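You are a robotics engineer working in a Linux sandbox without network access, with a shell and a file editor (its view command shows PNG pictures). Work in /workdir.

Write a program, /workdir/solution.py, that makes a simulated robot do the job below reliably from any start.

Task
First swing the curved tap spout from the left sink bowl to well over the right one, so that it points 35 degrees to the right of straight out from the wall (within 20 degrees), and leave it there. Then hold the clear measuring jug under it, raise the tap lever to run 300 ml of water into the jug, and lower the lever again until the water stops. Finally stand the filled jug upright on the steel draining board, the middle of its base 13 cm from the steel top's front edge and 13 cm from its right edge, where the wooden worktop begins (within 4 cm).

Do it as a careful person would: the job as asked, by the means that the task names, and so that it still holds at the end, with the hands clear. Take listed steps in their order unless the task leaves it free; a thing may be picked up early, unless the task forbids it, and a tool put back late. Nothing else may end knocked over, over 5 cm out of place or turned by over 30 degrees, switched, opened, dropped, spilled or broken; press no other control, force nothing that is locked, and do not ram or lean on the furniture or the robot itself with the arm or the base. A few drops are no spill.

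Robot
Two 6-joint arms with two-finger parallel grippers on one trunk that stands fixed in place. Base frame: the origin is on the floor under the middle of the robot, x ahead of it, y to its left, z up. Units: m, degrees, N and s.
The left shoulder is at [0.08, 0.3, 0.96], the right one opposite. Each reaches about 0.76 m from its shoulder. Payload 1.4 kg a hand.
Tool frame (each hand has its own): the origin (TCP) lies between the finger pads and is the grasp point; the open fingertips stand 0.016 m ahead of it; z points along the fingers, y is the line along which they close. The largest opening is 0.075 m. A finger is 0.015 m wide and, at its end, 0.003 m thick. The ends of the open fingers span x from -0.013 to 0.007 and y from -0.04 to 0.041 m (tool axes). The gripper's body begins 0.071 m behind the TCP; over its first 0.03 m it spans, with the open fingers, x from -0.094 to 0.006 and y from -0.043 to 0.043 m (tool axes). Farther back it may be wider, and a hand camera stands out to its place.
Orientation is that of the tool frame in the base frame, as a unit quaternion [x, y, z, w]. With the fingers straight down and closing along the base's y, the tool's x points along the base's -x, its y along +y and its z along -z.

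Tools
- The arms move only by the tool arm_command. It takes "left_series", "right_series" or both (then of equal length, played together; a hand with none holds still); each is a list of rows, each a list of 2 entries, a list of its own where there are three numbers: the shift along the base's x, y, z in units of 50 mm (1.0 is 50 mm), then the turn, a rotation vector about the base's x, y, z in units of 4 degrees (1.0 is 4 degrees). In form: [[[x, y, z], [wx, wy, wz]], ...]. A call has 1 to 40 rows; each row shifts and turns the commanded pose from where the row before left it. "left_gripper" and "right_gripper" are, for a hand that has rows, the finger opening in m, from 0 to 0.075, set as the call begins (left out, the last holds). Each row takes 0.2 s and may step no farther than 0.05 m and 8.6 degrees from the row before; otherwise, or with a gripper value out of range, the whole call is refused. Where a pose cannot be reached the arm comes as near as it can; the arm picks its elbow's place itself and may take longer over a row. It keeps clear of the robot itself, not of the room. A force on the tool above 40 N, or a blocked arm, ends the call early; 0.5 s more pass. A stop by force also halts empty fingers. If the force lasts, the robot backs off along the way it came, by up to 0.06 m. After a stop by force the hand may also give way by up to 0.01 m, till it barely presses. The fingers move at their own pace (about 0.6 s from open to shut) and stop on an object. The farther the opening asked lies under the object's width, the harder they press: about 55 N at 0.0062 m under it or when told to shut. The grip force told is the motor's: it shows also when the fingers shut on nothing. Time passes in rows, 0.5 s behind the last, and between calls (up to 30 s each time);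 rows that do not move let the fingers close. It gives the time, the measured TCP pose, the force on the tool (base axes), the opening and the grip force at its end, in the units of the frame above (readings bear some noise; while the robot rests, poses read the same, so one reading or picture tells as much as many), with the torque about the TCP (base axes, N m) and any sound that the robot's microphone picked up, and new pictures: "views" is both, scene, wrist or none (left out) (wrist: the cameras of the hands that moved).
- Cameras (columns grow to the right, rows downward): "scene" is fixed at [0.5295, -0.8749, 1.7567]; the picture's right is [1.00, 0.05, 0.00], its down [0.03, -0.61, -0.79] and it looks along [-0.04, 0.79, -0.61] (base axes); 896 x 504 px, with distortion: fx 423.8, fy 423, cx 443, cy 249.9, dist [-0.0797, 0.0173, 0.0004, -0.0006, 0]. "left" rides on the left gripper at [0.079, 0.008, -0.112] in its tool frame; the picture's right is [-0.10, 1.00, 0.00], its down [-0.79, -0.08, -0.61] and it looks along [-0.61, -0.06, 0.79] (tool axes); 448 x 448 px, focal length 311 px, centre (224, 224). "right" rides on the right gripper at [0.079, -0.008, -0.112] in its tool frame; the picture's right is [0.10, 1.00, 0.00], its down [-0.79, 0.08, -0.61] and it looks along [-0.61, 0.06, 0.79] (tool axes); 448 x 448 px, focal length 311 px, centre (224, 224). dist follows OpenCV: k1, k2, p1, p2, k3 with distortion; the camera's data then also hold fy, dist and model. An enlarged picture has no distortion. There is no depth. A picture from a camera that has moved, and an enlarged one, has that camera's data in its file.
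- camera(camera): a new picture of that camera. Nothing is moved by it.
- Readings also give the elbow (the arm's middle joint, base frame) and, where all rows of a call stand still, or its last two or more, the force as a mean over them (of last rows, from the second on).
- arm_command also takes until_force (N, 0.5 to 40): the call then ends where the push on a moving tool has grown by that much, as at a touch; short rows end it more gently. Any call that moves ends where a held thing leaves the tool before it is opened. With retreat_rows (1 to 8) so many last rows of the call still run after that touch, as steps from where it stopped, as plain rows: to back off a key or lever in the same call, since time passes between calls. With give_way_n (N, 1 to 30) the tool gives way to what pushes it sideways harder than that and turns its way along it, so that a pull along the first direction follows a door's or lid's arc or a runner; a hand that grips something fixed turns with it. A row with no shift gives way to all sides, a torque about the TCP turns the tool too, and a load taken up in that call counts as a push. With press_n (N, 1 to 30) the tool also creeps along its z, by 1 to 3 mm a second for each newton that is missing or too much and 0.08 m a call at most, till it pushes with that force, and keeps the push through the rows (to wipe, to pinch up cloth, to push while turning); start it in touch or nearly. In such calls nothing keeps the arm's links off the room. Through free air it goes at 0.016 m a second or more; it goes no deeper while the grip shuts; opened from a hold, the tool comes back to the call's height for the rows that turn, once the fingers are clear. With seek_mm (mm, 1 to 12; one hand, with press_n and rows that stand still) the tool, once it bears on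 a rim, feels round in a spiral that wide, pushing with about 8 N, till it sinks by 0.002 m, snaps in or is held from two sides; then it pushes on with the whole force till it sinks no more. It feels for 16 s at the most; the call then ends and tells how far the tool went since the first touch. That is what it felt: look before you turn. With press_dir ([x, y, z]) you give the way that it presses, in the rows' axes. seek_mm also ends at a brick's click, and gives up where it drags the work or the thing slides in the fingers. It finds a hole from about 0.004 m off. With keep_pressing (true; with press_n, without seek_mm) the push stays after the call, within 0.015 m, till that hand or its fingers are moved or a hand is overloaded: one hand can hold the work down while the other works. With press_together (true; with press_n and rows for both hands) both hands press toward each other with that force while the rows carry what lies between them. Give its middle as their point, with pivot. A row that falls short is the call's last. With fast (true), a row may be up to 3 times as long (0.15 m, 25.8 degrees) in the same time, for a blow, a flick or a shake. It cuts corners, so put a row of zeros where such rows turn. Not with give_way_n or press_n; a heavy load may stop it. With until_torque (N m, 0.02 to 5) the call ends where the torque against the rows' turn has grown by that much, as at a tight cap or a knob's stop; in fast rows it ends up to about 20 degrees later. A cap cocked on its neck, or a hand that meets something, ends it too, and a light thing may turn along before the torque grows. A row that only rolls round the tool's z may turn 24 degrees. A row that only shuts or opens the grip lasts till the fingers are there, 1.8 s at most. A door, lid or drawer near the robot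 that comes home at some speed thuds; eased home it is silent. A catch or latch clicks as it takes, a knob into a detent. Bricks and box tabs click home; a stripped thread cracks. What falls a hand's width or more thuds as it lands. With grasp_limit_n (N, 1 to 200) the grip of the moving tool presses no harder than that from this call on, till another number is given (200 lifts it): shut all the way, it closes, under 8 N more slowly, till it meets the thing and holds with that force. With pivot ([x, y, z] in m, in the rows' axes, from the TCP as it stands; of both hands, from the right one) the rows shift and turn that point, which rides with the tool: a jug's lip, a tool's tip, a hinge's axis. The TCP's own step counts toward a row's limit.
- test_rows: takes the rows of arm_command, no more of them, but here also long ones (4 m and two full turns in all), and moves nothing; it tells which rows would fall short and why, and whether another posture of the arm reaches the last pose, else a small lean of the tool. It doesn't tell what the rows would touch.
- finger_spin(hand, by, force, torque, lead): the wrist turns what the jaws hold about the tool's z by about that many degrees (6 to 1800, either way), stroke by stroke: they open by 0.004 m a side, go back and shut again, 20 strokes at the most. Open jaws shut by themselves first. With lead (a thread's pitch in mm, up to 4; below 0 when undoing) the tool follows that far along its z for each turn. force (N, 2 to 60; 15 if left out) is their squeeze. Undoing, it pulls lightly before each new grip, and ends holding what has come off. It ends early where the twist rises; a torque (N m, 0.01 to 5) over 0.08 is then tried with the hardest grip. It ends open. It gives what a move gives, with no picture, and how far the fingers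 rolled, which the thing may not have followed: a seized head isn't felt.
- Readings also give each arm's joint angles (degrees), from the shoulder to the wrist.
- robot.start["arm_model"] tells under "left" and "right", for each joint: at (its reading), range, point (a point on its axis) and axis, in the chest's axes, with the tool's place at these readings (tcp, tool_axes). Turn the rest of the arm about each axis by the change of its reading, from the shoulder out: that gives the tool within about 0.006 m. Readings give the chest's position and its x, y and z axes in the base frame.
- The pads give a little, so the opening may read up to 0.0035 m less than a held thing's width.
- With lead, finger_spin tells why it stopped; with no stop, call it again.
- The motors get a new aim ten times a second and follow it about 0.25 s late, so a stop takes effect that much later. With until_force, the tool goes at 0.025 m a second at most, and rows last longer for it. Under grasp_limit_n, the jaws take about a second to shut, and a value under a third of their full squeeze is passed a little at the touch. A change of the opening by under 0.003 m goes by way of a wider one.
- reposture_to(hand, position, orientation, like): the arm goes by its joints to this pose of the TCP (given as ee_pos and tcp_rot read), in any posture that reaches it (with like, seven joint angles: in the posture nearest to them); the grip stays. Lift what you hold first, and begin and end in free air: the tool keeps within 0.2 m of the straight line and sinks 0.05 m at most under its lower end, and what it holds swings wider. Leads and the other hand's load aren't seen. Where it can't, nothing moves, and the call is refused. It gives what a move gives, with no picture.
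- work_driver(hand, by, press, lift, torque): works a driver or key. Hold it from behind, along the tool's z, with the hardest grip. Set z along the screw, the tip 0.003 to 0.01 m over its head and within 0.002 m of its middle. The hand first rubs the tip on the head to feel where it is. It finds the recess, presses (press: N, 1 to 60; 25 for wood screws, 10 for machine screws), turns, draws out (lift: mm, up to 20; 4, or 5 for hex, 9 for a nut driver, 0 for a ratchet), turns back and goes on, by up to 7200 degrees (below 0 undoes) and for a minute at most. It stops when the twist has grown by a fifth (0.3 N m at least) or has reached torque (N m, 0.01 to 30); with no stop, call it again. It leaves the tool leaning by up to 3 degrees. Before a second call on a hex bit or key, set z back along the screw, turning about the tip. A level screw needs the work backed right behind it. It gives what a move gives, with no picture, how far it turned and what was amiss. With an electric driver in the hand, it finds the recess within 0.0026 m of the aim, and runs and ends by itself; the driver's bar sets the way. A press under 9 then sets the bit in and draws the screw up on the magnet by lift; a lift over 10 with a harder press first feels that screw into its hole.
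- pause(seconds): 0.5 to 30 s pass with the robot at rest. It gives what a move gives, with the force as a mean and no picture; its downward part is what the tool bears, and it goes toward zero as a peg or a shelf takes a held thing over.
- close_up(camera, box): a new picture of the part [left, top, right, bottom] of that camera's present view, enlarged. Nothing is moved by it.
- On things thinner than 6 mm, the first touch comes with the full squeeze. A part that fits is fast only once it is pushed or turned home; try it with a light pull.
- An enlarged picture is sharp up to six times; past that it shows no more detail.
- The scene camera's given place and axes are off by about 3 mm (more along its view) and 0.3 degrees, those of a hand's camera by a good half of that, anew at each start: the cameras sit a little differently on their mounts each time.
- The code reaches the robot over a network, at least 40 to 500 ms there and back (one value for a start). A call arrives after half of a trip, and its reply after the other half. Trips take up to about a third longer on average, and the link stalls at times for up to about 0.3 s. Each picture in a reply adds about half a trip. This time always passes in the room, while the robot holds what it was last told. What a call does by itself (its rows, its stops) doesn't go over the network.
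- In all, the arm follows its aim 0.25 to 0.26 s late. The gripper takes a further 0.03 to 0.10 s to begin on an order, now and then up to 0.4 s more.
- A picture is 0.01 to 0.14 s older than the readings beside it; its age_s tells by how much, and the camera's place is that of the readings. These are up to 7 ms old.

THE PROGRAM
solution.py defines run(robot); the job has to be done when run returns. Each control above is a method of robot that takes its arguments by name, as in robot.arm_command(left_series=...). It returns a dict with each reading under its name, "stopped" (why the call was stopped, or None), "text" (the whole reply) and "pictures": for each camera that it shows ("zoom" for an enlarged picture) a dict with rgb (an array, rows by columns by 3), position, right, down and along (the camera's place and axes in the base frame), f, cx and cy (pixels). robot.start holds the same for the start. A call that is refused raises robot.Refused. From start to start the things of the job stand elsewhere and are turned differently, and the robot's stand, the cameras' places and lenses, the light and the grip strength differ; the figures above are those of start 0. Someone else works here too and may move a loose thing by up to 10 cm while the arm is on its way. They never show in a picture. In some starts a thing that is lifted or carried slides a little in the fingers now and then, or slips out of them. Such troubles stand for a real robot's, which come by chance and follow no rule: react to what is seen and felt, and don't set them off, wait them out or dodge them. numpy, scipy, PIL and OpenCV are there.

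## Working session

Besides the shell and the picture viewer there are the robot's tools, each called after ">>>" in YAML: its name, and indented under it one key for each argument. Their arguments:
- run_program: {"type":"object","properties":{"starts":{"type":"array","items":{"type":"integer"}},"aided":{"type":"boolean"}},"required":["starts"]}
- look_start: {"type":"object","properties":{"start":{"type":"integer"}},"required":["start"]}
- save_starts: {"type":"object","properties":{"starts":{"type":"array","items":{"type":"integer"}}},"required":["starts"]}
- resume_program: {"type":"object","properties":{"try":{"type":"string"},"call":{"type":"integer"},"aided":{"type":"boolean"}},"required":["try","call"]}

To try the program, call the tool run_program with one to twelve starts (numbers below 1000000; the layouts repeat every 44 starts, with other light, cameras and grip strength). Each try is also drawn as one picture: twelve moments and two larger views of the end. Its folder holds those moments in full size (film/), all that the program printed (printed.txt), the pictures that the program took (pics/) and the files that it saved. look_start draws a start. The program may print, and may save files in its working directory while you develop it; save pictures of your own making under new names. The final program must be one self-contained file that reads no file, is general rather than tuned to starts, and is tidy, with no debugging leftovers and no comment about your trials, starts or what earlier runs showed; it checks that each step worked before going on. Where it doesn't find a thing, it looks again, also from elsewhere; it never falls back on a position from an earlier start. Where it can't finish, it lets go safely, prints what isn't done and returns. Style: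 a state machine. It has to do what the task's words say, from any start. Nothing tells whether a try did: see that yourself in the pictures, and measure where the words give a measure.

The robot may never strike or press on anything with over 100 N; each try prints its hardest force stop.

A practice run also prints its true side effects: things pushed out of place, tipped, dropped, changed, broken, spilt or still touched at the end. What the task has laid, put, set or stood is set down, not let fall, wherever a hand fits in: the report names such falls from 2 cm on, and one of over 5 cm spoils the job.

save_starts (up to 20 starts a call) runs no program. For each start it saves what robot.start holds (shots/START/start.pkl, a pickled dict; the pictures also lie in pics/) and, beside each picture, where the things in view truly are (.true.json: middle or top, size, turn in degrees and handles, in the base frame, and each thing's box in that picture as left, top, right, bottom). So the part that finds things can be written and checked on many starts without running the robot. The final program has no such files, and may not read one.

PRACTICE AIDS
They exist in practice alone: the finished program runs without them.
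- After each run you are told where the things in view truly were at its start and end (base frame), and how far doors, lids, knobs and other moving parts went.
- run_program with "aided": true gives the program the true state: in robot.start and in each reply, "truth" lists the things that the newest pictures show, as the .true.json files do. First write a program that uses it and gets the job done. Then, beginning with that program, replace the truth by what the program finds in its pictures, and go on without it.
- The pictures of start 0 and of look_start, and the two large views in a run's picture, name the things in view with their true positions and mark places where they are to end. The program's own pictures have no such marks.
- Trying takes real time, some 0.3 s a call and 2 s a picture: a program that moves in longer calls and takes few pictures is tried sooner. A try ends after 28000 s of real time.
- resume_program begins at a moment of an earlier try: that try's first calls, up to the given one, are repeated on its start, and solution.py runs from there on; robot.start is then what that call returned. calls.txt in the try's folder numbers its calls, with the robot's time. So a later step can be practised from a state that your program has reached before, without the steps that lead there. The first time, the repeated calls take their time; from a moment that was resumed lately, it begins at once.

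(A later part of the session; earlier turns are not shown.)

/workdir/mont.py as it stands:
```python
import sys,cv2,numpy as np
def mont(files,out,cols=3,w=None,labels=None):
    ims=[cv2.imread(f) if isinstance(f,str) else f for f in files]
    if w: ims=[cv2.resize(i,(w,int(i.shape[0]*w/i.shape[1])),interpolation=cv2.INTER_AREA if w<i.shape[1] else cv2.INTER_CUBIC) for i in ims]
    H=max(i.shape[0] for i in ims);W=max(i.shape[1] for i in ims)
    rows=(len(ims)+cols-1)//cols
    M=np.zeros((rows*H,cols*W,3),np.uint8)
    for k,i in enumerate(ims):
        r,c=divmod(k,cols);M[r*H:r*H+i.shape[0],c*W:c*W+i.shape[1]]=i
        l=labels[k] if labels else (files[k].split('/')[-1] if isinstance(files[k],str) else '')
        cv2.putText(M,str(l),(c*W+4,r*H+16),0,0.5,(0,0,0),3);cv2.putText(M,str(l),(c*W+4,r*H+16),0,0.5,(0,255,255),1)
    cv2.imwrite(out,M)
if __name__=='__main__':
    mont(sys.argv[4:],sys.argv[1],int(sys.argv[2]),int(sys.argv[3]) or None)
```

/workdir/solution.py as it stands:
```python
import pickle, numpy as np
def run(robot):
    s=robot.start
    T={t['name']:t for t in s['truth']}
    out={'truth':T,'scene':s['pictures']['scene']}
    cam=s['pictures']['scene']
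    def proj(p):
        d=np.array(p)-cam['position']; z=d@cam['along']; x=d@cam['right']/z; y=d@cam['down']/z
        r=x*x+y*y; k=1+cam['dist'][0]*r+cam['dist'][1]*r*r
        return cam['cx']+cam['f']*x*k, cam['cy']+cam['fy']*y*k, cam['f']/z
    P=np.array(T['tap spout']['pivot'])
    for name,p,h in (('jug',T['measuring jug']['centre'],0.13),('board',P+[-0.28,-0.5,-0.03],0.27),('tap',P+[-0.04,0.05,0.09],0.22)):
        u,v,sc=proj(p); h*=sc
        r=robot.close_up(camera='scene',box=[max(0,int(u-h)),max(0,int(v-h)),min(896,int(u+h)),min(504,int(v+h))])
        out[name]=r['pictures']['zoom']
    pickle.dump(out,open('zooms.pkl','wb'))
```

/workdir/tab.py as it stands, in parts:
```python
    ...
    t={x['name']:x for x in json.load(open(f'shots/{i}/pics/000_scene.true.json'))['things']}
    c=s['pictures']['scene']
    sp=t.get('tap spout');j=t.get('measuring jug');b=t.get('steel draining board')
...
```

>>> run_program:
  starts: [1,2,3,4,8,12,15,16,17,23,31,43]
  aided: true

```text
start 1: the program ran to its end; ended at 1 s after 3 calls; force stops 0; side effects: none; picture: runs/006_start1/film.png
truly, at the start (base frame, m): tap spout middle [0.753, 0.364, 1.173], turned to -45.0 degrees (shut 35.0, open -45.0); measuring jug middle [0.469, -0.202, 0.969], turned 77.0 degrees; steel draining board top [0.515, -0.17, 0.897], turned -90.0 degrees; power button middle [0.331, -0.363, 0.79], slid to -0.0 (shut 0.0, open 0.002)
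truly, at the end (base frame, m): tap spout middle [0.753, 0.364, 1.173], turned to -45.0 degrees (shut 35.0, open -45.0); measuring jug middle [0.469, -0.202, 0.969], turned 77.0 degrees; steel draining board top [0.515, -0.17, 0.897], turned -90.0 degrees; power button middle [0.331, -0.363, 0.79], slid to -0.0 (shut 0.0, open 0.002)
truly, parts that move: tap spout turns from 35 (shut) to -45 (open) degrees: -45 at the start, -45 to -45 on the way, -45 at the end; power button slides from 0 (shut) to 2 (open) mm: -0 at the start, -0 to -0 on the way, -0 at the end

start 2: the program ran to its end; ended at 1 s after 3 calls; force stops 0; side effects: none; picture: runs/006_start2/film.png
truly, at the start (base frame, m): tap spout middle [0.753, 0.114, 1.173], turned to -45.0 degrees (shut 35.0, open -45.0); measuring jug middle [0.528, -0.5, 0.969], turned 136.0 degrees; steel draining board top [0.515, -0.42, 0.897], turned -90.0 degrees; power button middle [0.331, -0.614, 0.79], slid to -0.0 (shut 0.0, open 0.002)
truly, at the end (base frame, m): tap spout middle [0.753, 0.114, 1.173], turned to -45.0 degrees (shut 35.0, open -45.0); measuring jug middle [0.528, -0.5, 0.969], turned 136.0 degrees; steel draining board top [0.515, -0.42, 0.897], turned -90.0 degrees; power button middle [0.331, -0.614, 0.79], slid to -0.0 (shut 0.0, open 0.002)
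truly, parts that move: tap spout turns from 35 (shut) to -45 (open) degrees: -45 at the start, -45 to -45 on the way, -45 at the end; power button slides from 0 (shut) to 2 (open) mm: -0 at the start, -0 to -0 on the way, -0 at the end

start 3: the program ran to its end; ended at 1 s after 3 calls; force stops 0; side effects: none; picture: runs/006_start3/film.png
truly, at the start (base frame, m): tap spout middle [0.753, 0.114, 1.173], turned to -45.0 degrees (shut 35.0, open -45.0); measuring jug middle [0.505, -0.46, 0.969], turned 50.0 degrees; steel draining board top [0.515, -0.42, 0.897], turned -90.0 degrees; power button middle [0.331, -0.614, 0.79], slid to -0.0 (shut 0.0, open 0.002)
truly, at the end (base frame, m): tap spout middle [0.753, 0.114, 1.173], turned to -45.0 degrees (shut 35.0, open -45.0); measuring jug middle [0.505, -0.46, 0.969], turned 50.0 degrees; steel draining board top [0.515, -0.42, 0.897], turned -90.0 degrees; power button middle [0.331, -0.614, 0.79], slid to -0.0 (shut 0.0, open 0.002)
truly, parts that move: tap spout turns from 35 (shut) to -45 (open) degrees: -45 at the start, -45 to -45 on the way, -45 at the end; power button slides from 0 (shut) to 2 (open) mm: -0 at the start, -0 to -0 on the way, -0 at the end

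start 4: the program ran to its end; ended at 1 s after 3 calls; force stops 0; side effects: none; picture: runs/006_start4/film.png
truly, at the start (base frame, m): tap spout middle [0.753, 0.114, 1.173], turned to -45.0 degrees (shut 35.0, open -45.0); measuring jug middle [0.41, -0.476, 0.969], turned -124.0 degrees; steel draining board top [0.515, -0.42, 0.897], turned -90.0 degrees; power button middle [0.331, -0.614, 0.79], slid to -0.0 (shut 0.0, open 0.002)
truly, at the end (base frame, m): tap spout middle [0.753, 0.114, 1.173], turned to -45.0 degrees (shut 35.0, open -45.0); measuring jug middle [0.41, -0.476, 0.969], turned -124.0 degrees; steel draining board top [0.515, -0.42, 0.897], turned -90.0 degrees; power button middle [0.331, -0.614, 0.79], slid to -0.0 (shut 0.0, open 0.002)
truly, parts that move: tap spout turns from 35 (shut) to -45 (open) degrees: -45 at the start, -45 to -45 on the way, -45 at the end; power button slides from 0 (shut) to 2 (open) mm: -0 at the start, -0 to -0 on the way, -0 at the end

start 8: the program ran to its end; ended at 0 s after 3 calls; force stops 0; side effects: none; picture: runs/006_start8/film.png
truly, at the start (base frame, m): tap spout middle [0.753, 0.164, 1.173], turned to -45.0 degrees (shut 35.0, open -45.0); measuring jug middle [0.478, -0.263, 0.969], turned 174.0 degrees; steel draining board top [0.515, -0.37, 0.897], turned -90.0 degrees; power button middle [0.331, -0.564, 0.79], slid to -0.0 (shut 0.0, open 0.002)
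truly, at the end (base frame, m): tap spout middle [0.753, 0.164, 1.173], turned to -45.0 degrees (shut 35.0, open -45.0); measuring jug middle [0.478, -0.263, 0.969], turned 174.0 degrees; steel draining board top [0.515, -0.37, 0.897], turned -90.0 degrees; power button middle [0.331, -0.564, 0.79], slid to -0.0 (shut 0.0, open 0.002)
truly, parts that move: tap spout turns from 35 (shut) to -45 (open) degrees: -45 at the start, -45 to -45 on the way, -45 at the end; power button slides from 0 (shut) to 2 (open) mm: -0 at the start, -0 to -0 on the way, -0 at the end

start 12: the program ran to its end; ended at 1 s after 3 calls; force stops 0; side effects: none; picture: runs/006_start12/film.png
truly, at the start (base frame, m): tap spout middle [0.753, 0.364, 1.173], turned to -45.0 degrees (shut 35.0, open -45.0); measuring jug middle [0.378, -0.171, 0.971], turned 99.0 degrees; steel draining board top [0.515, -0.17, 0.897], turned -90.0 degrees; power button middle [0.331, -0.363, 0.79], slid to -0.0 (shut 0.0, open 0.002); tumbler middle [0.52, -0.61, 0.946], turned -90.0 degrees; mug middle [0.48, -0.77, 0.947], turned 150.0 degrees
truly, at the end (base frame, m): tap spout middle [0.753, 0.364, 1.173], turned to -45.0 degrees (shut 35.0, open -45.0); measuring jug middle [0.378, -0.171, 0.971], turned 99.0 degrees; steel draining board top [0.515, -0.17, 0.897], turned -90.0 degrees; power button middle [0.331, -0.363, 0.79], slid to -0.0 (shut 0.0, open 0.002); tumbler middle [0.52, -0.61, 0.946], turned -90.0 degrees; mug middle [0.48, -0.77, 0.947], turned 150.0 degrees
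truly, parts that move: tap spout turns from 35 (shut) to -45 (open) degrees: -45 at the start, -45 to -45 on the way, -45 at the end; power button slides from 0 (shut) to 2 (open) mm: -0 at the start, -0 to -0 on the way, -0 at the end

start 15: the program ran to its end; ended at 1 s after 3 calls; force stops 0; side effects: none; picture: runs/006_start15/film.png
truly, at the start (base frame, m): tap spout middle [0.753, 0.364, 1.173], turned to -45.0 degrees (shut 35.0, open -45.0); measuring jug middle [0.403, -0.216, 0.969], turned -110.0 degrees; steel draining board top [0.515, -0.17, 0.897], turned -90.0 degrees; power button middle [0.331, -0.363, 0.79], slid to -0.0 (shut 0.0, open 0.002); tumbler middle [0.52, -0.61, 0.946], turned -90.0 degrees; mug middle [0.48, -0.77, 0.947], turned 150.0 degrees
truly, at the end (base frame, m): tap spout middle [0.753, 0.364, 1.173], turned to -45.0 degrees (shut 35.0, open -45.0); measuring jug middle [0.403, -0.216, 0.969], turned -110.0 degrees; steel draining board top [0.515, -0.17, 0.897], turned -90.0 degrees; power button middle [0.331, -0.363, 0.79], slid to -0.0 (shut 0.0, open 0.002); tumbler middle [0.52, -0.61, 0.946], turned -90.0 degrees; mug middle [0.48, -0.77, 0.947], turned 150.0 degrees
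truly, parts that move: tap spout turns from 35 (shut) to -45 (open) degrees: -45 at the start, -45 to -45 on the way, -45 at the end; power button slides from 0 (shut) to 2 (open) mm: -0 at the start, -0 to -0 on the way, -0 at the end

start 16: the program ran to its end; ended at 2 s after 3 calls; force stops 0; side effects: none; picture: runs/006_start16/film.png
truly, at the start (base frame, m): tap spout middle [0.753, 0.164, 1.173], turned to -45.0 degrees (shut 35.0, open -45.0); measuring jug middle [0.6, -0.46, 0.969], turned -8.0 degrees; steel draining board top [0.515, -0.37, 0.897], turned -90.0 degrees; power button middle [0.331, -0.564, 0.79], slid to -0.0 (shut 0.0, open 0.002)
truly, at the end (base frame, m): tap spout middle [0.753, 0.164, 1.173], turned to -45.0 degrees (shut 35.0, open -45.0); measuring jug middle [0.6, -0.46, 0.969], turned -8.0 degrees; steel draining board top [0.515, -0.37, 0.897], turned -90.0 degrees; power button middle [0.331, -0.564, 0.79], slid to -0.0 (shut 0.0, open 0.002)
truly, parts that move: tap spout turns from 35 (shut) to -45 (open) degrees: -45 at the start, -45 to -45 on the way, -45 at the end; power button slides from 0 (shut) to 2 (open) mm: -0 at the start, -0 to -0 on the way, -0 at the end

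start 17: the program ran to its end; ended at 1 s after 3 calls; force stops 0; side effects: none; picture: runs/006_start17/film.png
truly, at the start (base frame, m): tap spout middle [0.753, 0.164, 1.173], turned to -45.0 degrees (shut 35.0, open -45.0); measuring jug middle [0.545, -0.418, 0.969], turned 180.0 degrees; steel draining board top [0.515, -0.37, 0.897], turned -90.0 degrees; power button middle [0.331, -0.564, 0.79], slid to -0.0 (shut 0.0, open 0.002)
truly, at the end (base frame, m): tap spout middle [0.753, 0.164, 1.173], turned to -45.0 degrees (shut 35.0, open -45.0); measuring jug middle [0.545, -0.418, 0.969], turned 180.0 degrees; steel draining board top [0.515, -0.37, 0.897], turned -90.0 degrees; power button middle [0.331, -0.564, 0.79], slid to -0.0 (shut 0.0, open 0.002)
truly, parts that move: tap spout turns from 35 (shut) to -45 (open) degrees: -45 at the start, -45 to -45 on the way, -45 at the end; power button slides from 0 (shut) to 2 (open) mm: -0 at the start, -0 to -0 on the way, -0 at the end

start 23: the program ran to its end; ended at 1 s after 3 calls; force stops 0; side effects: none; picture: runs/006_start23/film.png
truly, at the start (base frame, m): tap spout middle [0.753, 0.364, 1.173], turned to -45.0 degrees (shut 35.0, open -45.0); measuring jug middle [0.572, -0.264, 0.969], turned -95.0 degrees; steel draining board top [0.515, -0.17, 0.897], turned -90.0 degrees; power button middle [0.331, -0.363, 0.79], slid to -0.0 (shut 0.0, open 0.002); tumbler middle [0.52, -0.61, 0.946], turned -90.0 degrees; mug middle [0.48, -0.77, 0.947], turned 150.0 degrees
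truly, at the end (base frame, m): tap spout middle [0.753, 0.364, 1.173], turned to -45.0 degrees (shut 35.0, open -45.0); measuring jug middle [0.572, -0.264, 0.969], turned -95.0 degrees; steel draining board top [0.515, -0.17, 0.897], turned -90.0 degrees; power button middle [0.331, -0.363, 0.79], slid to -0.0 (shut 0.0, open 0.002); tumbler middle [0.52, -0.61, 0.946], turned -90.0 degrees; mug middle [0.48, -0.77, 0.947], turned 150.0 degrees
truly, parts that move: tap spout turns from 35 (shut) to -45 (open) degrees: -45 at the start, -45 to -45 on the way, -45 at the end; power button slides from 0 (shut) to 2 (open) mm: -0 at the start, -0 to -0 on the way, -0 at the end

start 31: the program ran to its end; ended at 2 s after 3 calls; force stops 0; side effects: none; picture: runs/006_start31/film.png
truly, at the start (base frame, m): tap spout middle [0.753, 0.364, 1.173], turned to -45.0 degrees (shut 35.0, open -45.0); measuring jug middle [0.496, -0.14, 0.969], turned 36.0 degrees; steel draining board top [0.515, -0.17, 0.897], turned -90.0 degrees; power button middle [0.331, -0.363, 0.79], slid to -0.0 (shut 0.0, open 0.002); tumbler middle [0.52, -0.61, 0.946], turned -90.0 degrees; mug middle [0.48, -0.77, 0.947], turned 150.0 degrees
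truly, at the end (base frame, m): tap spout middle [0.753, 0.364, 1.173], turned to -45.0 degrees (shut 35.0, open -45.0); measuring jug middle [0.496, -0.14, 0.969], turned 36.0 degrees; steel draining board top [0.515, -0.17, 0.897], turned -90.0 degrees; power button middle [0.331, -0.363, 0.79], slid to -0.0 (shut 0.0, open 0.002); tumbler middle [0.52, -0.61, 0.946], turned -90.0 degrees; mug middle [0.48, -0.77, 0.947], turned 150.0 degrees
truly, parts that move: tap spout turns from 35 (shut) to -45 (open) degrees: -45 at the start, -45 to -45 on the way, -45 at the end; power button slides from 0 (shut) to 2 (open) mm: -0 at the start, -0 to -0 on the way, -0 at the end

start 43: the program ran to its end; ended at 1 s after 3 calls; force stops 0; side effects: none; picture: runs/006_start43/film.png
truly, at the start (base frame, m): tap spout middle [0.753, -0.136, 1.173], turned to -45.0 degrees (shut 35.0, open -45.0); measuring jug middle [0.573, -0.588, 0.969], turned -174.0 degrees; steel draining board top [0.515, -0.67, 0.897], turned -90.0 degrees; sink plug middle [0.52, 0.59, 0.915], turned -90.0 degrees; tap mixer knob middle [0.79, -0.107, 0.96], turned to 0.0 degrees (shut 0.0, open 60.0); tap lever middle [0.79, -0.113, 1.007], turned to 0.0 degrees (shut 0.0, open 32.0); dish soap bottle middle [0.863, -0.236, 0.987], turned -43.0 degrees; sponge cloth middle [0.797, -0.571, 0.899]; bottle cap middle [0.863, -0.236, 1.07], turned -43.0 degrees; right sink door middle [0.344, -0.445, 0.503], turned to 0.0 degrees (shut 0.0, open 105.0); dish soap bottle middle [0.895, -0.176, 0.984], turned -52.0 degrees; scouring sponge middle [0.857, -0.547, 0.924]
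truly, at the end (base frame, m): tap spout middle [0.753, -0.136, 1.173], turned to -45.0 degrees (shut 35.0, open -45.0); measuring jug middle [0.573, -0.588, 0.969], turned -174.0 degrees; steel draining board top [0.515, -0.67, 0.897], turned -90.0 degrees; sink plug middle [0.52, 0.59, 0.915], turned -90.0 degrees; tap mixer knob middle [0.79, -0.107, 0.96], turned to 0.0 degrees (shut 0.0, open 60.0); tap lever middle [0.79, -0.113, 1.007], turned to 0.0 degrees (shut 0.0, open 32.0); dish soap bottle middle [0.863, -0.236, 0.987], turned -43.0 degrees; sponge cloth middle [0.797, -0.571, 0.899]; bottle cap middle [0.863, -0.236, 1.07], turned -43.0 degrees; right sink door middle [0.344, -0.445, 0.503], turned to 0.0 degrees (shut 0.0, open 105.0); dish soap bottle middle [0.895, -0.176, 0.984], turned -52.0 degrees; scouring sponge middle [0.857, -0.547, 0.924]
truly, parts that move: tap spout turns from 35 (shut) to -45 (open) degrees: -45 at the start, -45 to -45 on the way, -45 at the end; tap mixer knob turns from 0 (shut) to 60 (open) degrees: 0 at the start, 0 to 0 on the way, 0 at the end; tap lever turns from 0 (shut) to 32 (open) degrees: 0 at the start, 0 to 0 on the way, 0 at the end; right sink door turns from 0 (shut) to 105 (open) degrees: 0 at the start, 0 to 0 on the way, 0 at the end
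```

```bash
cd /workdir; cat > geo.py <<'E'
import numpy as np, cv2, pickle, json, glob, os
def project(cam,P):
    d=np.asarray(P,float)-cam['position']
    z=d@cam['along']; x=(d@cam['right'])/z; y=(d@cam['down'])/z
    if cam.get('dist') is not None:
        k1,k2,p1,p2,k3=cam['dist']; r=x*x+y*y; k=1+r*(k1+r*(k2+r*k3))
        x,y=x*k+2*p1*x*y+p2*(r+2*x*x), y*k+p1*(r+2*y*y)+2*p2*x*y
    return np.stack([cam['cx']+cam['f']*x, cam['cy']+cam.get('fy',cam['f'])*y],-1)
def ray(cam,uv):
    uv=np.asarray(uv,float)
    x=(uv[...,0]-cam['cx'])/cam['f']; y=(uv[...,1]-cam['cy'])/cam.get('fy',cam['f'])
    if cam.get('dist') is not None:
        k1,k2,p1,p2,k3=cam['dist']; x0,y0=x,y
        for _ in range(10):
            r=x*x+y*y; k=1+r*(k1+r*(k2+r*k3))
            x,y=(x0-2*p1*x*y-p2*(r+2*x*x))/k,(y0-p1*(r+2*y*y)-2*p2*x*y)/k
    d=x[...,None]*cam['right']+y[...,None]*cam['down']+cam['along']
    return d/np.linalg.norm(d,axis=-1,keepdims=True)
def shot(i):
    s=pickle.load(open(f'/workdir/shots/{i}/start.pkl','rb'))
    T={x['name']:x for x in json.load(open(f'/workdir/shots/{i}/pics/000_scene.true.json'))['things']}
    return s,T
def loadpic(p):
    c=json.load(open(p[:-4]+'.json'))
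    for k in('position','right','down','along','dist'):
        if k in c: c[k]=np.array(c[k],float)
    c['rgb']=cv2.imread(p)[...,::-1].copy()
    return c
def rectify(cam,xs,ys,z):
    X,Y=np.meshgrid(xs,ys,indexing='ij')
    P=np.stack([X,Y,np.full_like(X,z)],-1)
    uv=project(cam,P).astype(np.float32)-0.5
    im=cv2.remap(cam['rgb'],uv[...,0],uv[...,1],cv2.INTER_LINEAR)
    h,w=cam['rgb'].shape[:2]
    ok=(uv[...,0]>=0)&(uv[...,0]<w-1)&(uv[...,1]>=0)&(uv[...,1]<h-1)&((P-cam['position'])@cam['along']>0.05)
    return im,ok
E
cat > t1.py <<'E'
from geo import *
xs=np.arange(0.25,-0.6,-0.0015); ys=np.arange(0.9,-1.1,-0.0015)
A=[]
for i in range(60):
    s,T=shot(i); p=T['tap spout']['pivot']
    im,ok=rectify(s['pictures']['scene'],xs+p[0],ys+p[1],0.9)
    im=im.astype(np.float16); im[~ok]=np.nan; A.append(im)
A=np.array(A)
M=np.zeros(A.shape[1:],np.uint8)
for r in range(0,len(xs),50): M[r:r+50]=np.nan_to_num(np.nanmedian(A[:,r:r+50].astype(np.float32),0))
M=np.ascontiguousarray(M[...,::-1]); M=np.clip(M*1.3,0,255).astype(np.uint8)
for x in np.arange(0.2,-0.6,-0.1):
    r=int(round((xs[0]-x)/0.0015)); cv2.line(M,(0,r),(12,r),(0,255,255)); cv2.putText(M,f'{x:.1f}',(14,r+4),0,0.4,(0,255,255))
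    for y in np.arange(0.8,-1.1,-0.1):
        c=int(round((ys[0]-y)/0.0015)); cv2.circle(M,(c,r),1,(0,255,255),-1)
for y in np.arange(0.8,-1.1,-0.1):
    c=int(round((ys[0]-y)/0.0015)); cv2.putText(M,f'{y:.1f}',(c-12,12),0,0.4,(0,255,255))
cv2.imwrite('v/top.png',M)
E
python3 t1.py 2>&1 | grep -v Warn
```

```text
(no output)
```

View /workdir/v/top.png

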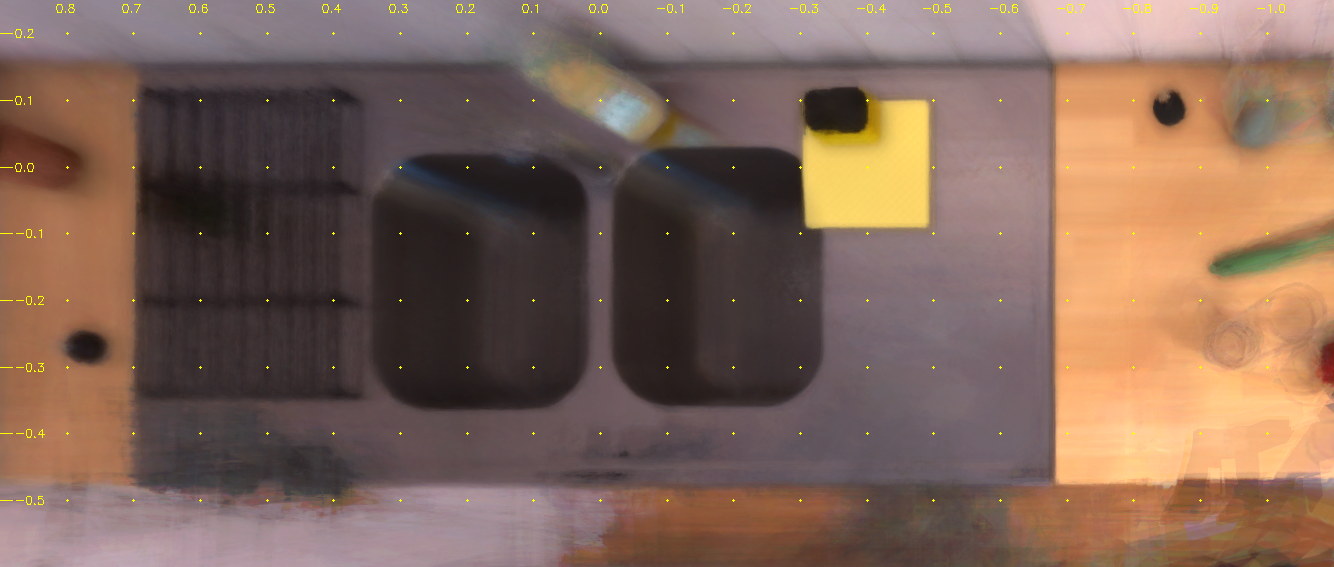

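```bash
cd /workdir; cat > t2.py <<'E'
from geo import *
from mont import mont
def jugcurves(off=-0.013,R1=0.06,R0=0.05,H=0.145):
    a=np.linspace(0,2*np.pi,60)
    C=[np.c_[off+R1*np.cos(a),R1*np.sin(a),0*a+H],np.c_[off+R0*np.cos(a),R0*np.sin(a),0*a]]
    C.append(np.array([[-0.0865,0,H],[0.0865,0,H]]))
    C.append(np.array([[0.08,0,H],[0.08,0,0]]))
    return C
ims=[];lab=[]
for i in (1,3,8,12,15,16,17,23,31):
    Z=pickle.load(open(f'runs/006_start{i}/zooms.pkl','rb')); j=Z['truth']['measuring jug']; z=Z['jug']
    im=np.ascontiguousarray(z['rgb'][...,::-1]); y=np.radians(j['yaw']); R=np.array([[np.cos(y),-np.sin(y),0],[np.sin(y),np.cos(y),0],[0,0,1]])
    im=np.clip((im.astype(float)-np.median(im))*2+128,0,255).astype(np.uint8)
    for c in jugcurves():
        for p in project(z,c@R.T+[j['centre'][0],j['centre'][1],0.897]): cv2.circle(im,(int(p[0]),int(p[1])),1,(0,0,255),-1)
    for h in np.arange(0,0.146,0.01):
        p=project(z,np.array([0.08,0,h])@R.T+[j['centre'][0],j['centre'][1],0.897]); cv2.circle(im,(int(p[0]),int(p[1])),1,(0,255,0),-1)
    ims.append(im[:,195:701]);lab.append(i)
mont(ims,'v/a.png',3,None,lab)
E
python3 t2.py
```

```text
(no output)
```

View /workdir/v/a.png

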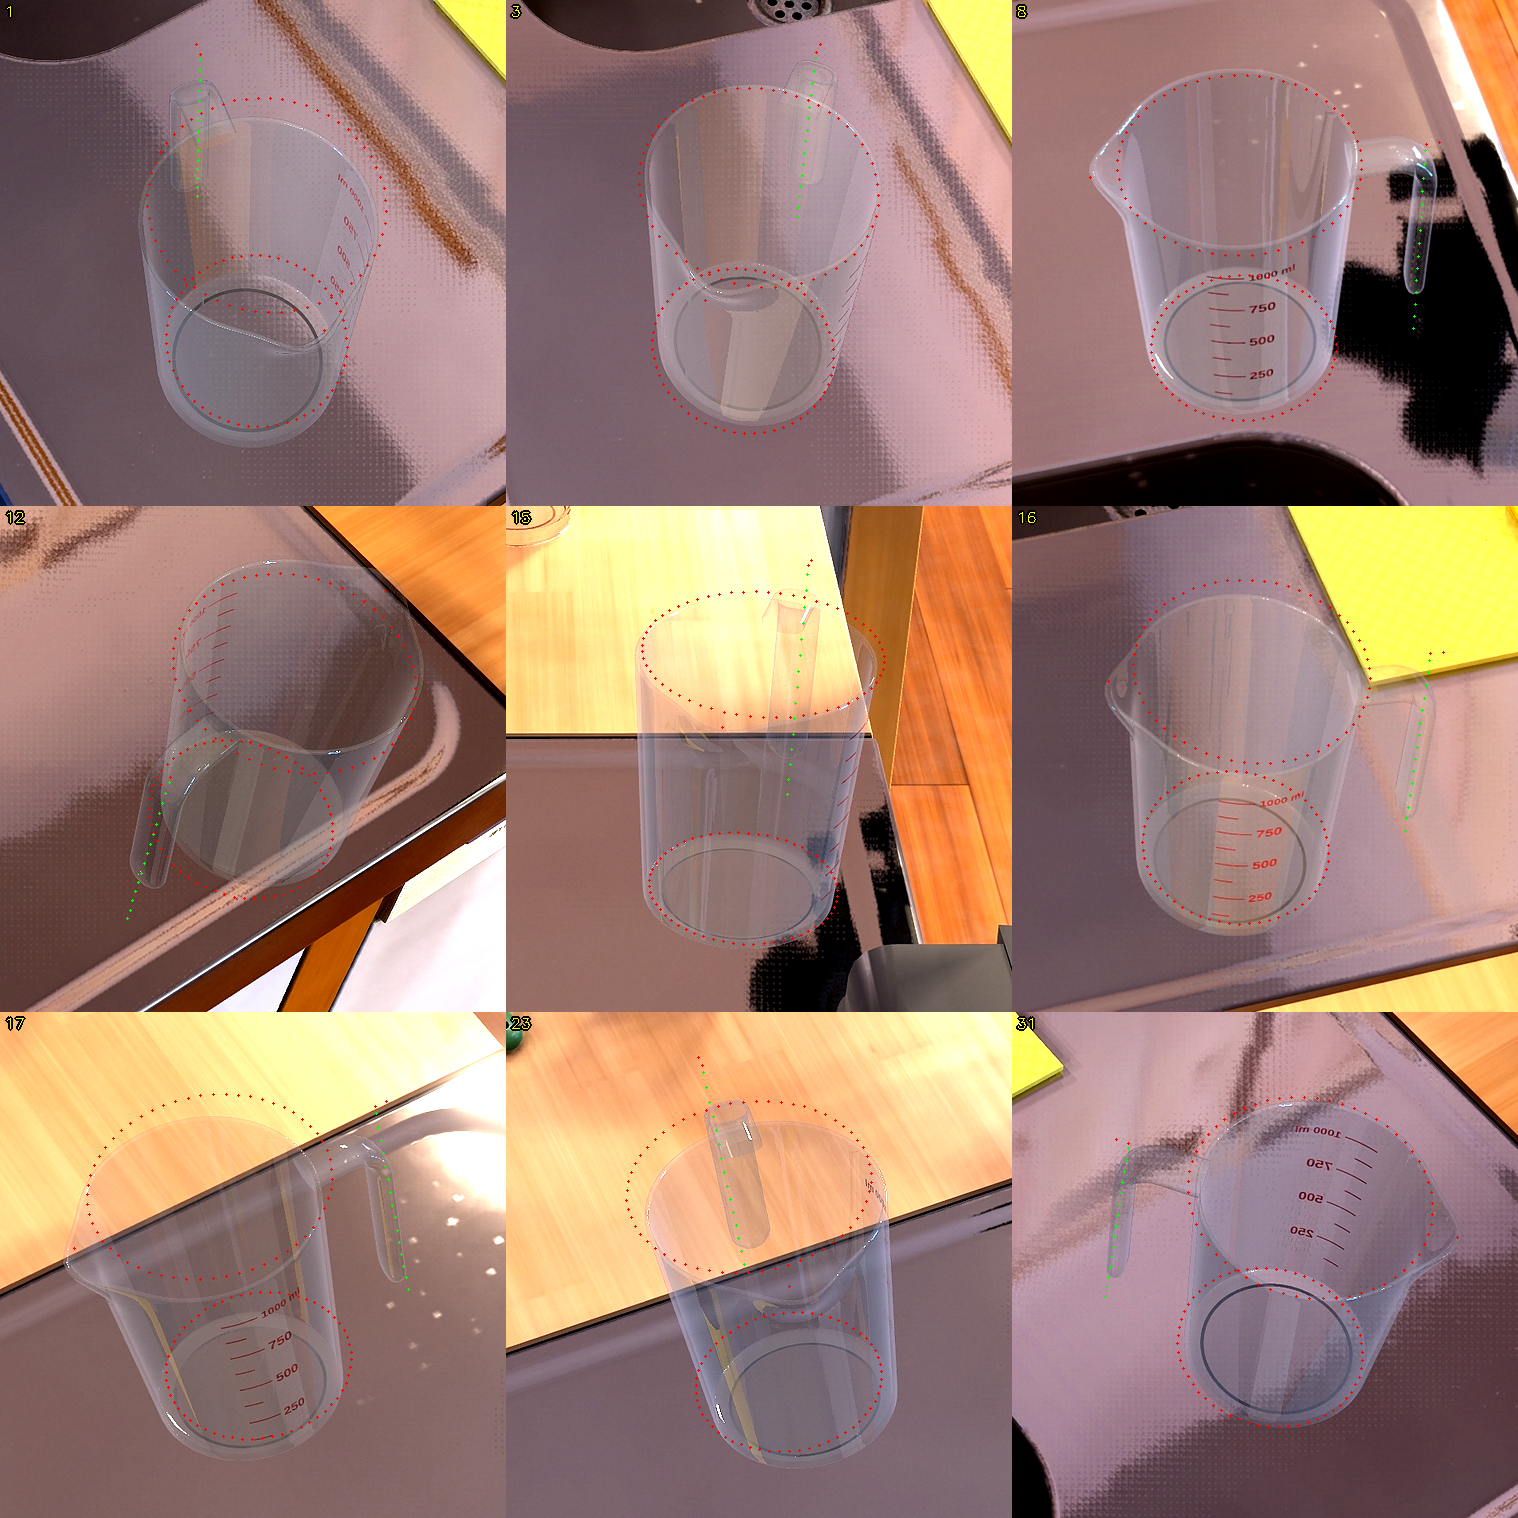

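```bash
cd /workdir; cat > t3.py <<'E'
from geo import *
from mont import mont
def spout(ang,R=0.07,zc=1.195,end=180,drop=0.02):
    t=np.radians(np.linspace(0,end,25))
    r=np.r_[np.zeros(10),R-R*np.cos(t)]; z=np.r_[np.linspace(0.9,zc,10),zc+R*np.sin(t)]
    r=np.r_[r,r[-1]];z=np.r_[z,z[-1]-drop]
    a=np.radians(ang)
    return np.c_[-r*np.cos(a),-r*np.sin(a),z]
ims=[];lab=[]
for i in (1,3,4,12,15,31):
    Z=pickle.load(open(f'runs/006_start{i}/zooms.pkl','rb')); P=np.array(Z['truth']['tap spout']['pivot'])*[1,1,0]; z=Z['tap']
    im=np.ascontiguousarray(z['rgb'][...,::-1])
    im=cv2.resize(im,None,fx=1.2,fy=1.2,interpolation=cv2.INTER_CUBIC)
    for p in project(z,spout(-45)+P)*1.2: cv2.circle(im,(int(p[0]),int(p[1])),1,(0,0,255),-1)
    for p in project(z,np.array([[0,0.059,h] for h in (0.96,0.98,1.0,1.02,1.035)]+[[-0.084,0.083,1.234]])+P)*1.2: cv2.circle(im,(int(p[0]),int(p[1])),1,(0,255,0),-1)
    ims.append(im[:600,260:820]);lab.append(i)
mont(ims,'v/a.png',3,None,lab)
E
python3 t3.py
```

```text
(no output)
```

View /workdir/v/a.png

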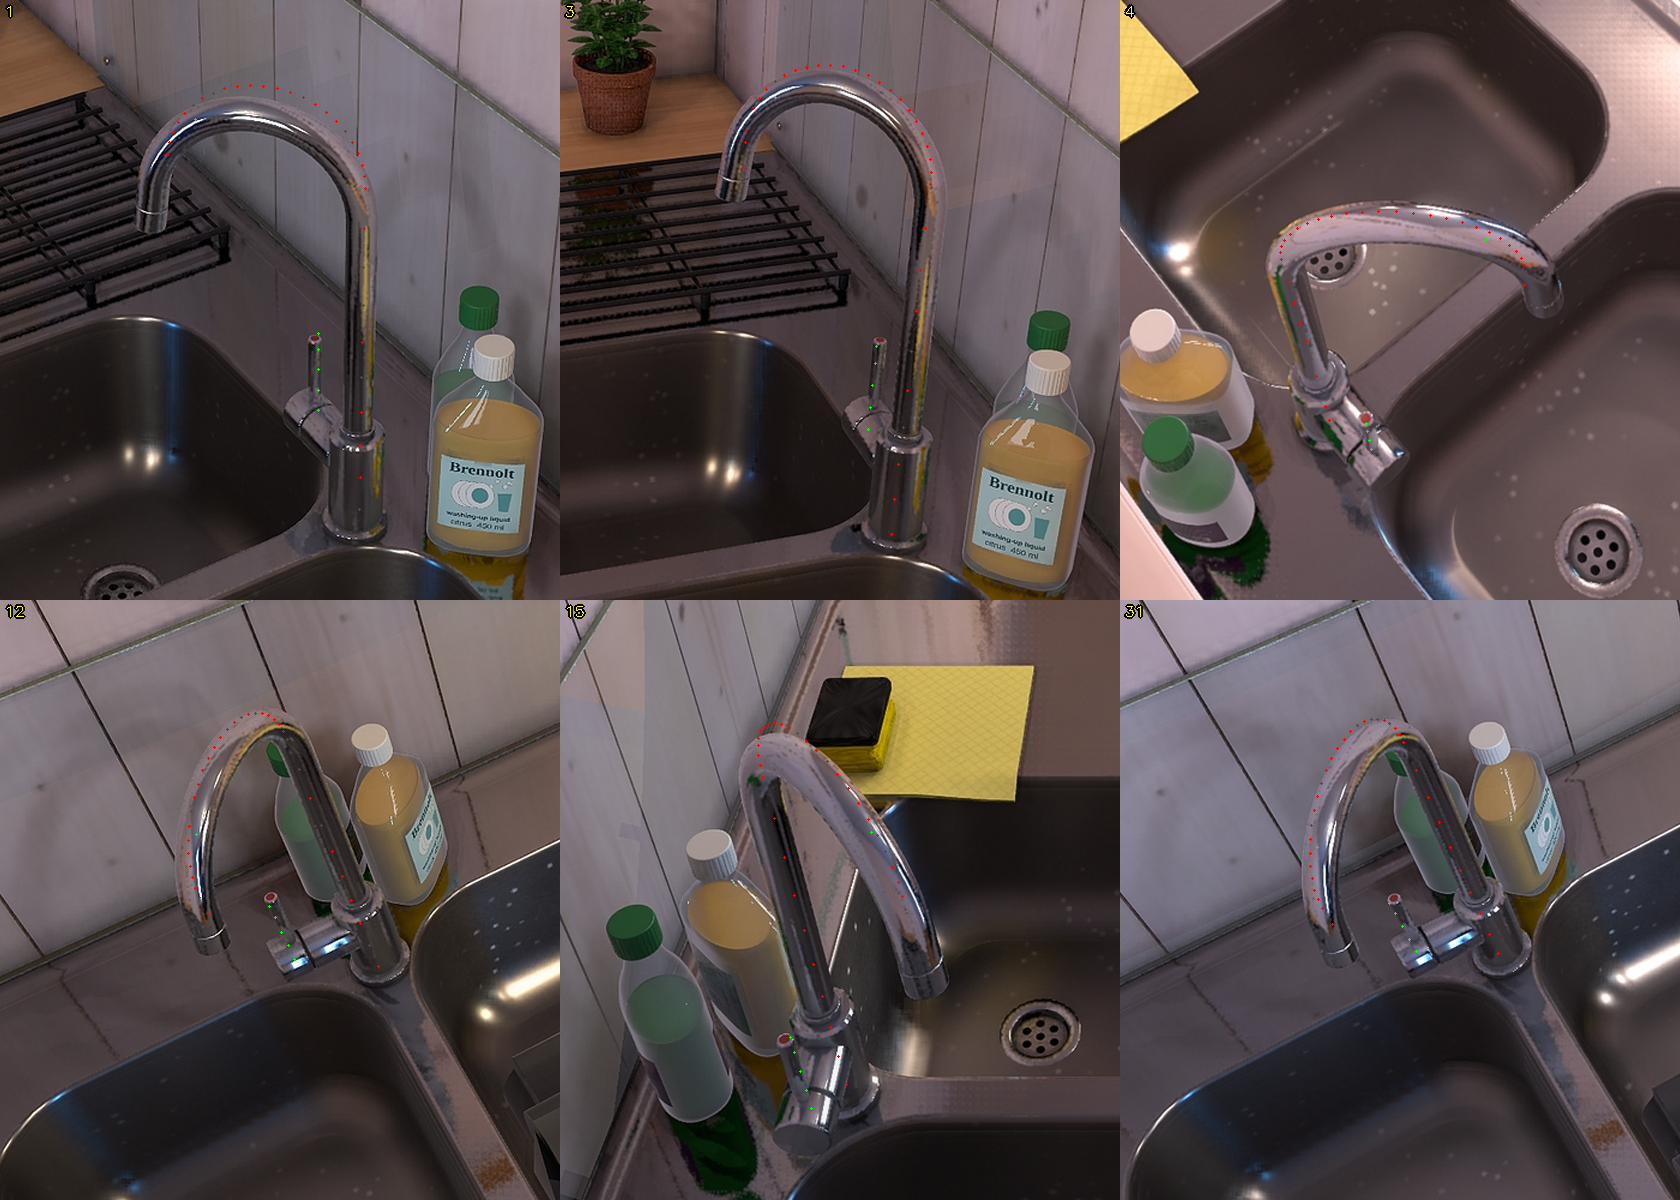

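```bash
cd /workdir; mkdir -p dev; cat > dev/kin.py <<'E'
import numpy as np
from scipy.spatial.transform import Rotation as Rot
UP=np.array([0,0,1.0])
def unit(v): v=np.asarray(v,float); return v/np.linalg.norm(v)
def heading(a): a=np.radians(a); return np.array([np.cos(a),np.sin(a),0.0])
def rot_z(a): return Rot.from_euler('z',a,degrees=True).as_matrix()
def wrap(a): return (a+180)%360-180
def hand_axes(az,dip,roll=0):
    z=heading(az)*np.cos(np.radians(dip))-UP*np.sin(np.radians(dip))
    y=heading(az+90)
    return np.c_[np.cross(y,z),y,z]@rot_z(roll)
BASE={'left':np.array([0.06,0.3,0.96]),'right':np.array([0.06,-0.3,0.96])}
L0,L1,L2,L3,LT,LX,BEND=0.02,0.264,0.2522,0.074,0.1664,0.0438,13.74
LO=np.array([-148,-88,2,-88,-88,-118.]);HI=np.array([148,118,175,88,88,118.])
def ik(hand,p,R):
    w=p-LT*R[:,2]-LX*R[:,0]-BASE[hand]
    az=np.degrees(np.arctan2(w[1],w[0])); e=heading(az); n=heading(az+90); z=R[:,2]
    a4=np.arctan2(z@e,z[2])%(2*np.pi)
    r=w@e-L3*np.sin(a4)-L0; h=w[2]-L3*np.cos(a4); d=np.hypot(r,h)
    if d>=L1+L2 or d<0.05: return None,d
    bend=np.arccos((d*d-L1*L1-L2*L2)/(2*L1*L2))
    j2=np.degrees(np.arctan2(r,h)-np.arctan2(L2*np.sin(bend),L1+L2*np.cos(bend)))
    j3=np.degrees(bend)+BEND; j4=wrap(np.degrees(a4)-j2-j3)
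    x0=np.cross(n,e*np.sin(a4)+UP*np.cos(a4))
    j6=np.degrees(np.arctan2(R[:,0]@np.cross(z,x0),R[:,0]@x0))
    return np.array([az,j2,j3,j4,np.degrees(np.arcsin(z@n)),j6]),d
def fk(hand,q):
    e=heading(q[0]);n=heading(q[0]+90)
    D=lambda a:e*np.sin(np.radians(a))+UP*np.cos(np.radians(a))
    s=BASE[hand]+L0*e; el=s+L1*D(q[1]); j4=el+L2*D(q[1]+q[2]-BEND); d3=D(q[1]+q[2]+q[3]); w=j4+L3*d3
    z=d3*np.cos(np.radians(q[4]))+n*np.sin(np.radians(q[4])); x0=np.cross(n,d3)
    R=np.c_[x0,np.cross(z,x0),z]@rot_z(q[5])
    return w+LT*z+LX*R[:,0],R,(s,el,j4,w)
E
cat > dev/devlib.py <<'E'
import sys,pickle,json,time
from kin import *
class Bot:
    def __init__(s,robot):
        s.r=robot; s.last=robot.start; s.logf=open('log.txt','w'); s.n=0
        s.cmd={h:s.pose(h) for h in BASE}; s.truth={}
        s.note(robot.start)
        s.scene=robot.start['pictures'].get('scene') if 'pictures' in robot.start else None
    def log(s,*a): print(*a,file=s.logf,flush=True)
    def note(s,r):
        for t in r.get('truth',[]) or []: s.truth[t['name']]=t
        if 'left_ee_pos' in r: s.last=r
    def pose(s,h): return np.array(s.last[h+'_ee_pos']),Rot.from_quat(s.last[h+'_tcp_rot']).as_matrix()
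    def call(s,name,**k):
        r=getattr(s.r,name)(**k); s.n+=1; s.note(r); return r
    def rows(s,p0,R0,poses):
        out=[]
        for p,R in poses:
            out.append([list(map(float,(p-p0)/0.05)),list(map(float,np.degrees(Rot.from_matrix(R@R0.T).as_rotvec())/4))]); p0,R0=p,R
        return out
    def line(s,p0,R0,p,R,step=0.03,turn=6):
        rv=Rot.from_matrix(R@R0.T).as_rotvec()
        n=int(max(1,np.ceil(np.linalg.norm(p-p0)/step),np.ceil(np.degrees(np.linalg.norm(rv))/turn)))
        return [(p0+(p-p0)*k/n,Rot.from_rotvec(rv*k/n).as_matrix()@R0) for k in range(1,n+1)]
    def play(s,h,poses,tag='',**k):
        for i in range(0,len(poses),40):
            ch=poses[i:i+40]
            kk=dict(k); 
            if 'grip' in kk: kk[h+'_gripper']=kk.pop('grip')
            r=s.call('arm_command',**{h+'_series':s.rows(*s.cmd[h],ch)},**kk)
            s.cmd[h]=ch[-1]
            p,R=s.pose(h)
            s.log(f"#{s.n} t={r['t']:.1f} {tag} {h} cmd={np.round(ch[-1][0],4)} err={np.round((p-ch[-1][0])*1000,1)} rot={np.round(np.degrees(Rot.from_matrix(R@ch[-1][1].T).as_rotvec()),1)} F={r[h+'_wrist_force']} T={r[h+'_wrist_torque']} gap={r[h+'_finger_gap']} gf={r[h+'_finger_force']} q={r[h+'_joint angles']} stop={r['stopped']}", {a:b for a,b in r.items() if not a.startswith(('left_','right_','chest')) and a not in('text','pictures','truth','t','stopped')} or '')
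            if r['stopped']: s.log(r['text'][:400]); s.cmd[h]=s.pose(h); break
        return r
    def go(s,h,p,R,tag='',step=0.03,turn=6,**k):
        return s.play(h,s.line(*s.cmd[h],np.array(p,float),R,step,turn),tag,**k)
    def goj(s,h,p,R,tag='',**k):
        q0=ik(h,*s.cmd[h])[0]; q1=ik(h,np.array(p,float),R)[0]
        n=int(np.ceil(np.abs(q1-q0).max()/3))+1
        return s.play(h,[fk(h,q0+(q1-q0)*i/n)[:2] for i in range(1,n+1)],tag,**k)
    def zoom(s,p,hh,cam='scene'):
        c=s.scene; d=np.array(p)-c['position']; z=d@c['along']; x=d@c['right']/z; y=d@c['down']/z
        r=x*x+y*y; k=1+c['dist'][0]*r+c['dist'][1]*r*r
        u,v,h=c['cx']+c['f']*x*k, c['cy']+c['fy']*y*k, hh*c['f']/z
        r=s.call('close_up',camera='scene',box=[max(0,int(u-h)),max(0,int(v-h)),min(896,int(u+h)),min(504,int(v+h))])
        s.log(f'#{s.n} zoom'); return r['pictures']['zoom']
E
cat > dev/exp1.py <<'E'
import sys; sys.path.insert(0,'/workdir/dev')
from devlib import *
def run(robot):
    b=Bot(robot); P=np.array(b.truth['tap spout']['pivot'])*[1,1,0]
    out=lambda a,r=0.14,z=1.17:P+r*heading(180+a)+z*UP
    def azof(h,p): d=p-BASE[h]; return np.degrees(np.arctan2(d[1],d[0]))
    p=out(-45); R=hand_axes(azof('left',p),-5)
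    b.go('left',b.cmd['left'][0]+[0,0,0.06],b.cmd['left'][1],'up')
    b.goj('left',p-0.1*R[:,2],R,'prespout',views='both')
    b.play('left',[b.cmd['left']],'zero'); b.play('left',[b.cmd['left']],'zero')
    b.go('left',p+0.01*R[:,2],R,'in',step=0.02,views='wrist'); b.zoom(p,0.2)
    for a0,a1 in((-45,-25),(-25,-5),(-5,15),(15,35)):
        ps=[]
        for a in np.linspace(a0,a1,6)[1:]:
            p=out(a); R=hand_axes(azof('left',p),-5-10*(a+45)/80); ps.append((p+0.01*R[:,2]-0.026*R[:,1]*min(1,(a+45)/20),R))
        b.play('left',ps,'swing',views='wrist'); b.log(b.truth['tap spout']['now'])
    b.zoom(p,0.2)
    b.go('left',p+0.01*R[:,2],R,'off'); b.go('left',p-0.1*R[:,2],R,'back',views='both'); b.log(b.truth['tap spout']['now'])
    lv=P+[0,0.059,1.02]; R=hand_axes(azof('left',lv),15)
    b.goj('left',lv-0.2*R[:,2],R,'prelever',views='wrist')
    b.go('left',lv-0.06*R[:,2],R,'prelever',views='wrist',grip=0.035); b.zoom(lv,0.15)
    j=b.truth['measuring jug']; hd=np.array(j['handles'][0]); hd[2]=1.005; R=hand_axes(j['yaw']+180,20)
    b.go('right',b.cmd['right'][0]+[0,0,0.08],b.cmd['right'][1],'up')
    b.goj('right',hd-0.07*R[:,2]+[0,0,0.08],R,'pre0',views='wrist')
    b.go('right',hd-0.07*R[:,2],R,'pre',views='both'); b.zoom(hd,0.2)
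    b.log(b.last['text']); b.log(b.truth)
E
cp dev/exp1.py solution.py; cd dev; python3 -c "
from kin import *
import pickle
s=pickle.load(open('../shots/43/start.pkl','rb'))
for h in BASE:
    p=np.array(s[h+'_ee_pos']);R=Rot.from_quat(s[h+'_tcp_rot']).as_matrix();q=ik(h,p,R)[0];print(q.round(1),s[h+'_joint angles'],fk(h,q)[0]-p)
"
```

```text
[36.2  1.2 90.7 87.1  0.8 35.8] [-36.2, 1.2, 0.0, 90.6, 87.0, 90.7, -35.9] [-1.11022302e-16  5.55111512e-17 -2.22044605e-16]
[ 0.2 52.2 53.2 74.8 -0.5 -0.3] [0.2, 52.3, 0.0, 53.1, 74.8, 90.5, -0.3] [5.55111512e-17 0.00000000e+00 1.11022302e-16]
```

>>> run_program:
  starts: [17]
  aided: true

```text
start 17: the program ran to its end; ended at 41 s after 21 calls; force stops 0; side effects: none; picture: runs/007_start17/film.png
truly, at the start (base frame, m): tap spout middle [0.753, 0.164, 1.173], turned to -45.0 degrees (shut 35.0, open -45.0); measuring jug middle [0.545, -0.418, 0.969], turned 180.0 degrees; steel draining board top [0.515, -0.37, 0.897], turned -90.0 degrees; power button middle [0.331, -0.564, 0.79], slid to -0.0 (shut 0.0, open 0.002)
truly, at the end (base frame, m): tap spout middle [0.753, 0.164, 1.173], turned to -45.0 degrees (shut 35.0, open -45.0); measuring jug middle [0.545, -0.418, 0.969], turned 180.0 degrees; steel draining board top [0.515, -0.37, 0.897], turned -90.0 degrees; tap mixer knob middle [0.79, 0.193, 0.96], turned to 0.0 degrees (shut 0.0, open 60.0); tap lever middle [0.79, 0.187, 1.007], turned to 0.0 degrees (shut 0.0, open 32.0); dish soap bottle middle [0.895, 0.124, 0.984], turned -52.0 degrees; dish soap bottle middle [0.863, 0.064, 0.987], turned -43.0 degrees; bottle cap middle [0.895, 0.124, 1.064], turned -52.0 degrees; bottle cap middle [0.863, 0.064, 1.07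], turned -43.0 degrees; tumbler middle [0.52, -0.81, 0.946], turned -90.0 degrees; sponge cloth middle [0.797, -0.271, 0.899]
truly, parts that move: tap spout turns from 35 (shut) to -45 (open) degrees: -45 at the start, -45 to -45 on the way, -45 at the end; power button slides from 0 (shut) to 2 (open) mm: -0 at the start, -0 to -0 on the way, -0 at the end; tap lever turns from 0 (shut) to 32 (open) degrees: 0 at the start, 0 to 0 on the way, 0 at the end; tap mixer knob turns from 0 (shut) to 60 (open) degrees: 0 at the start, 0 to 0 on the way, 0 at the end
```

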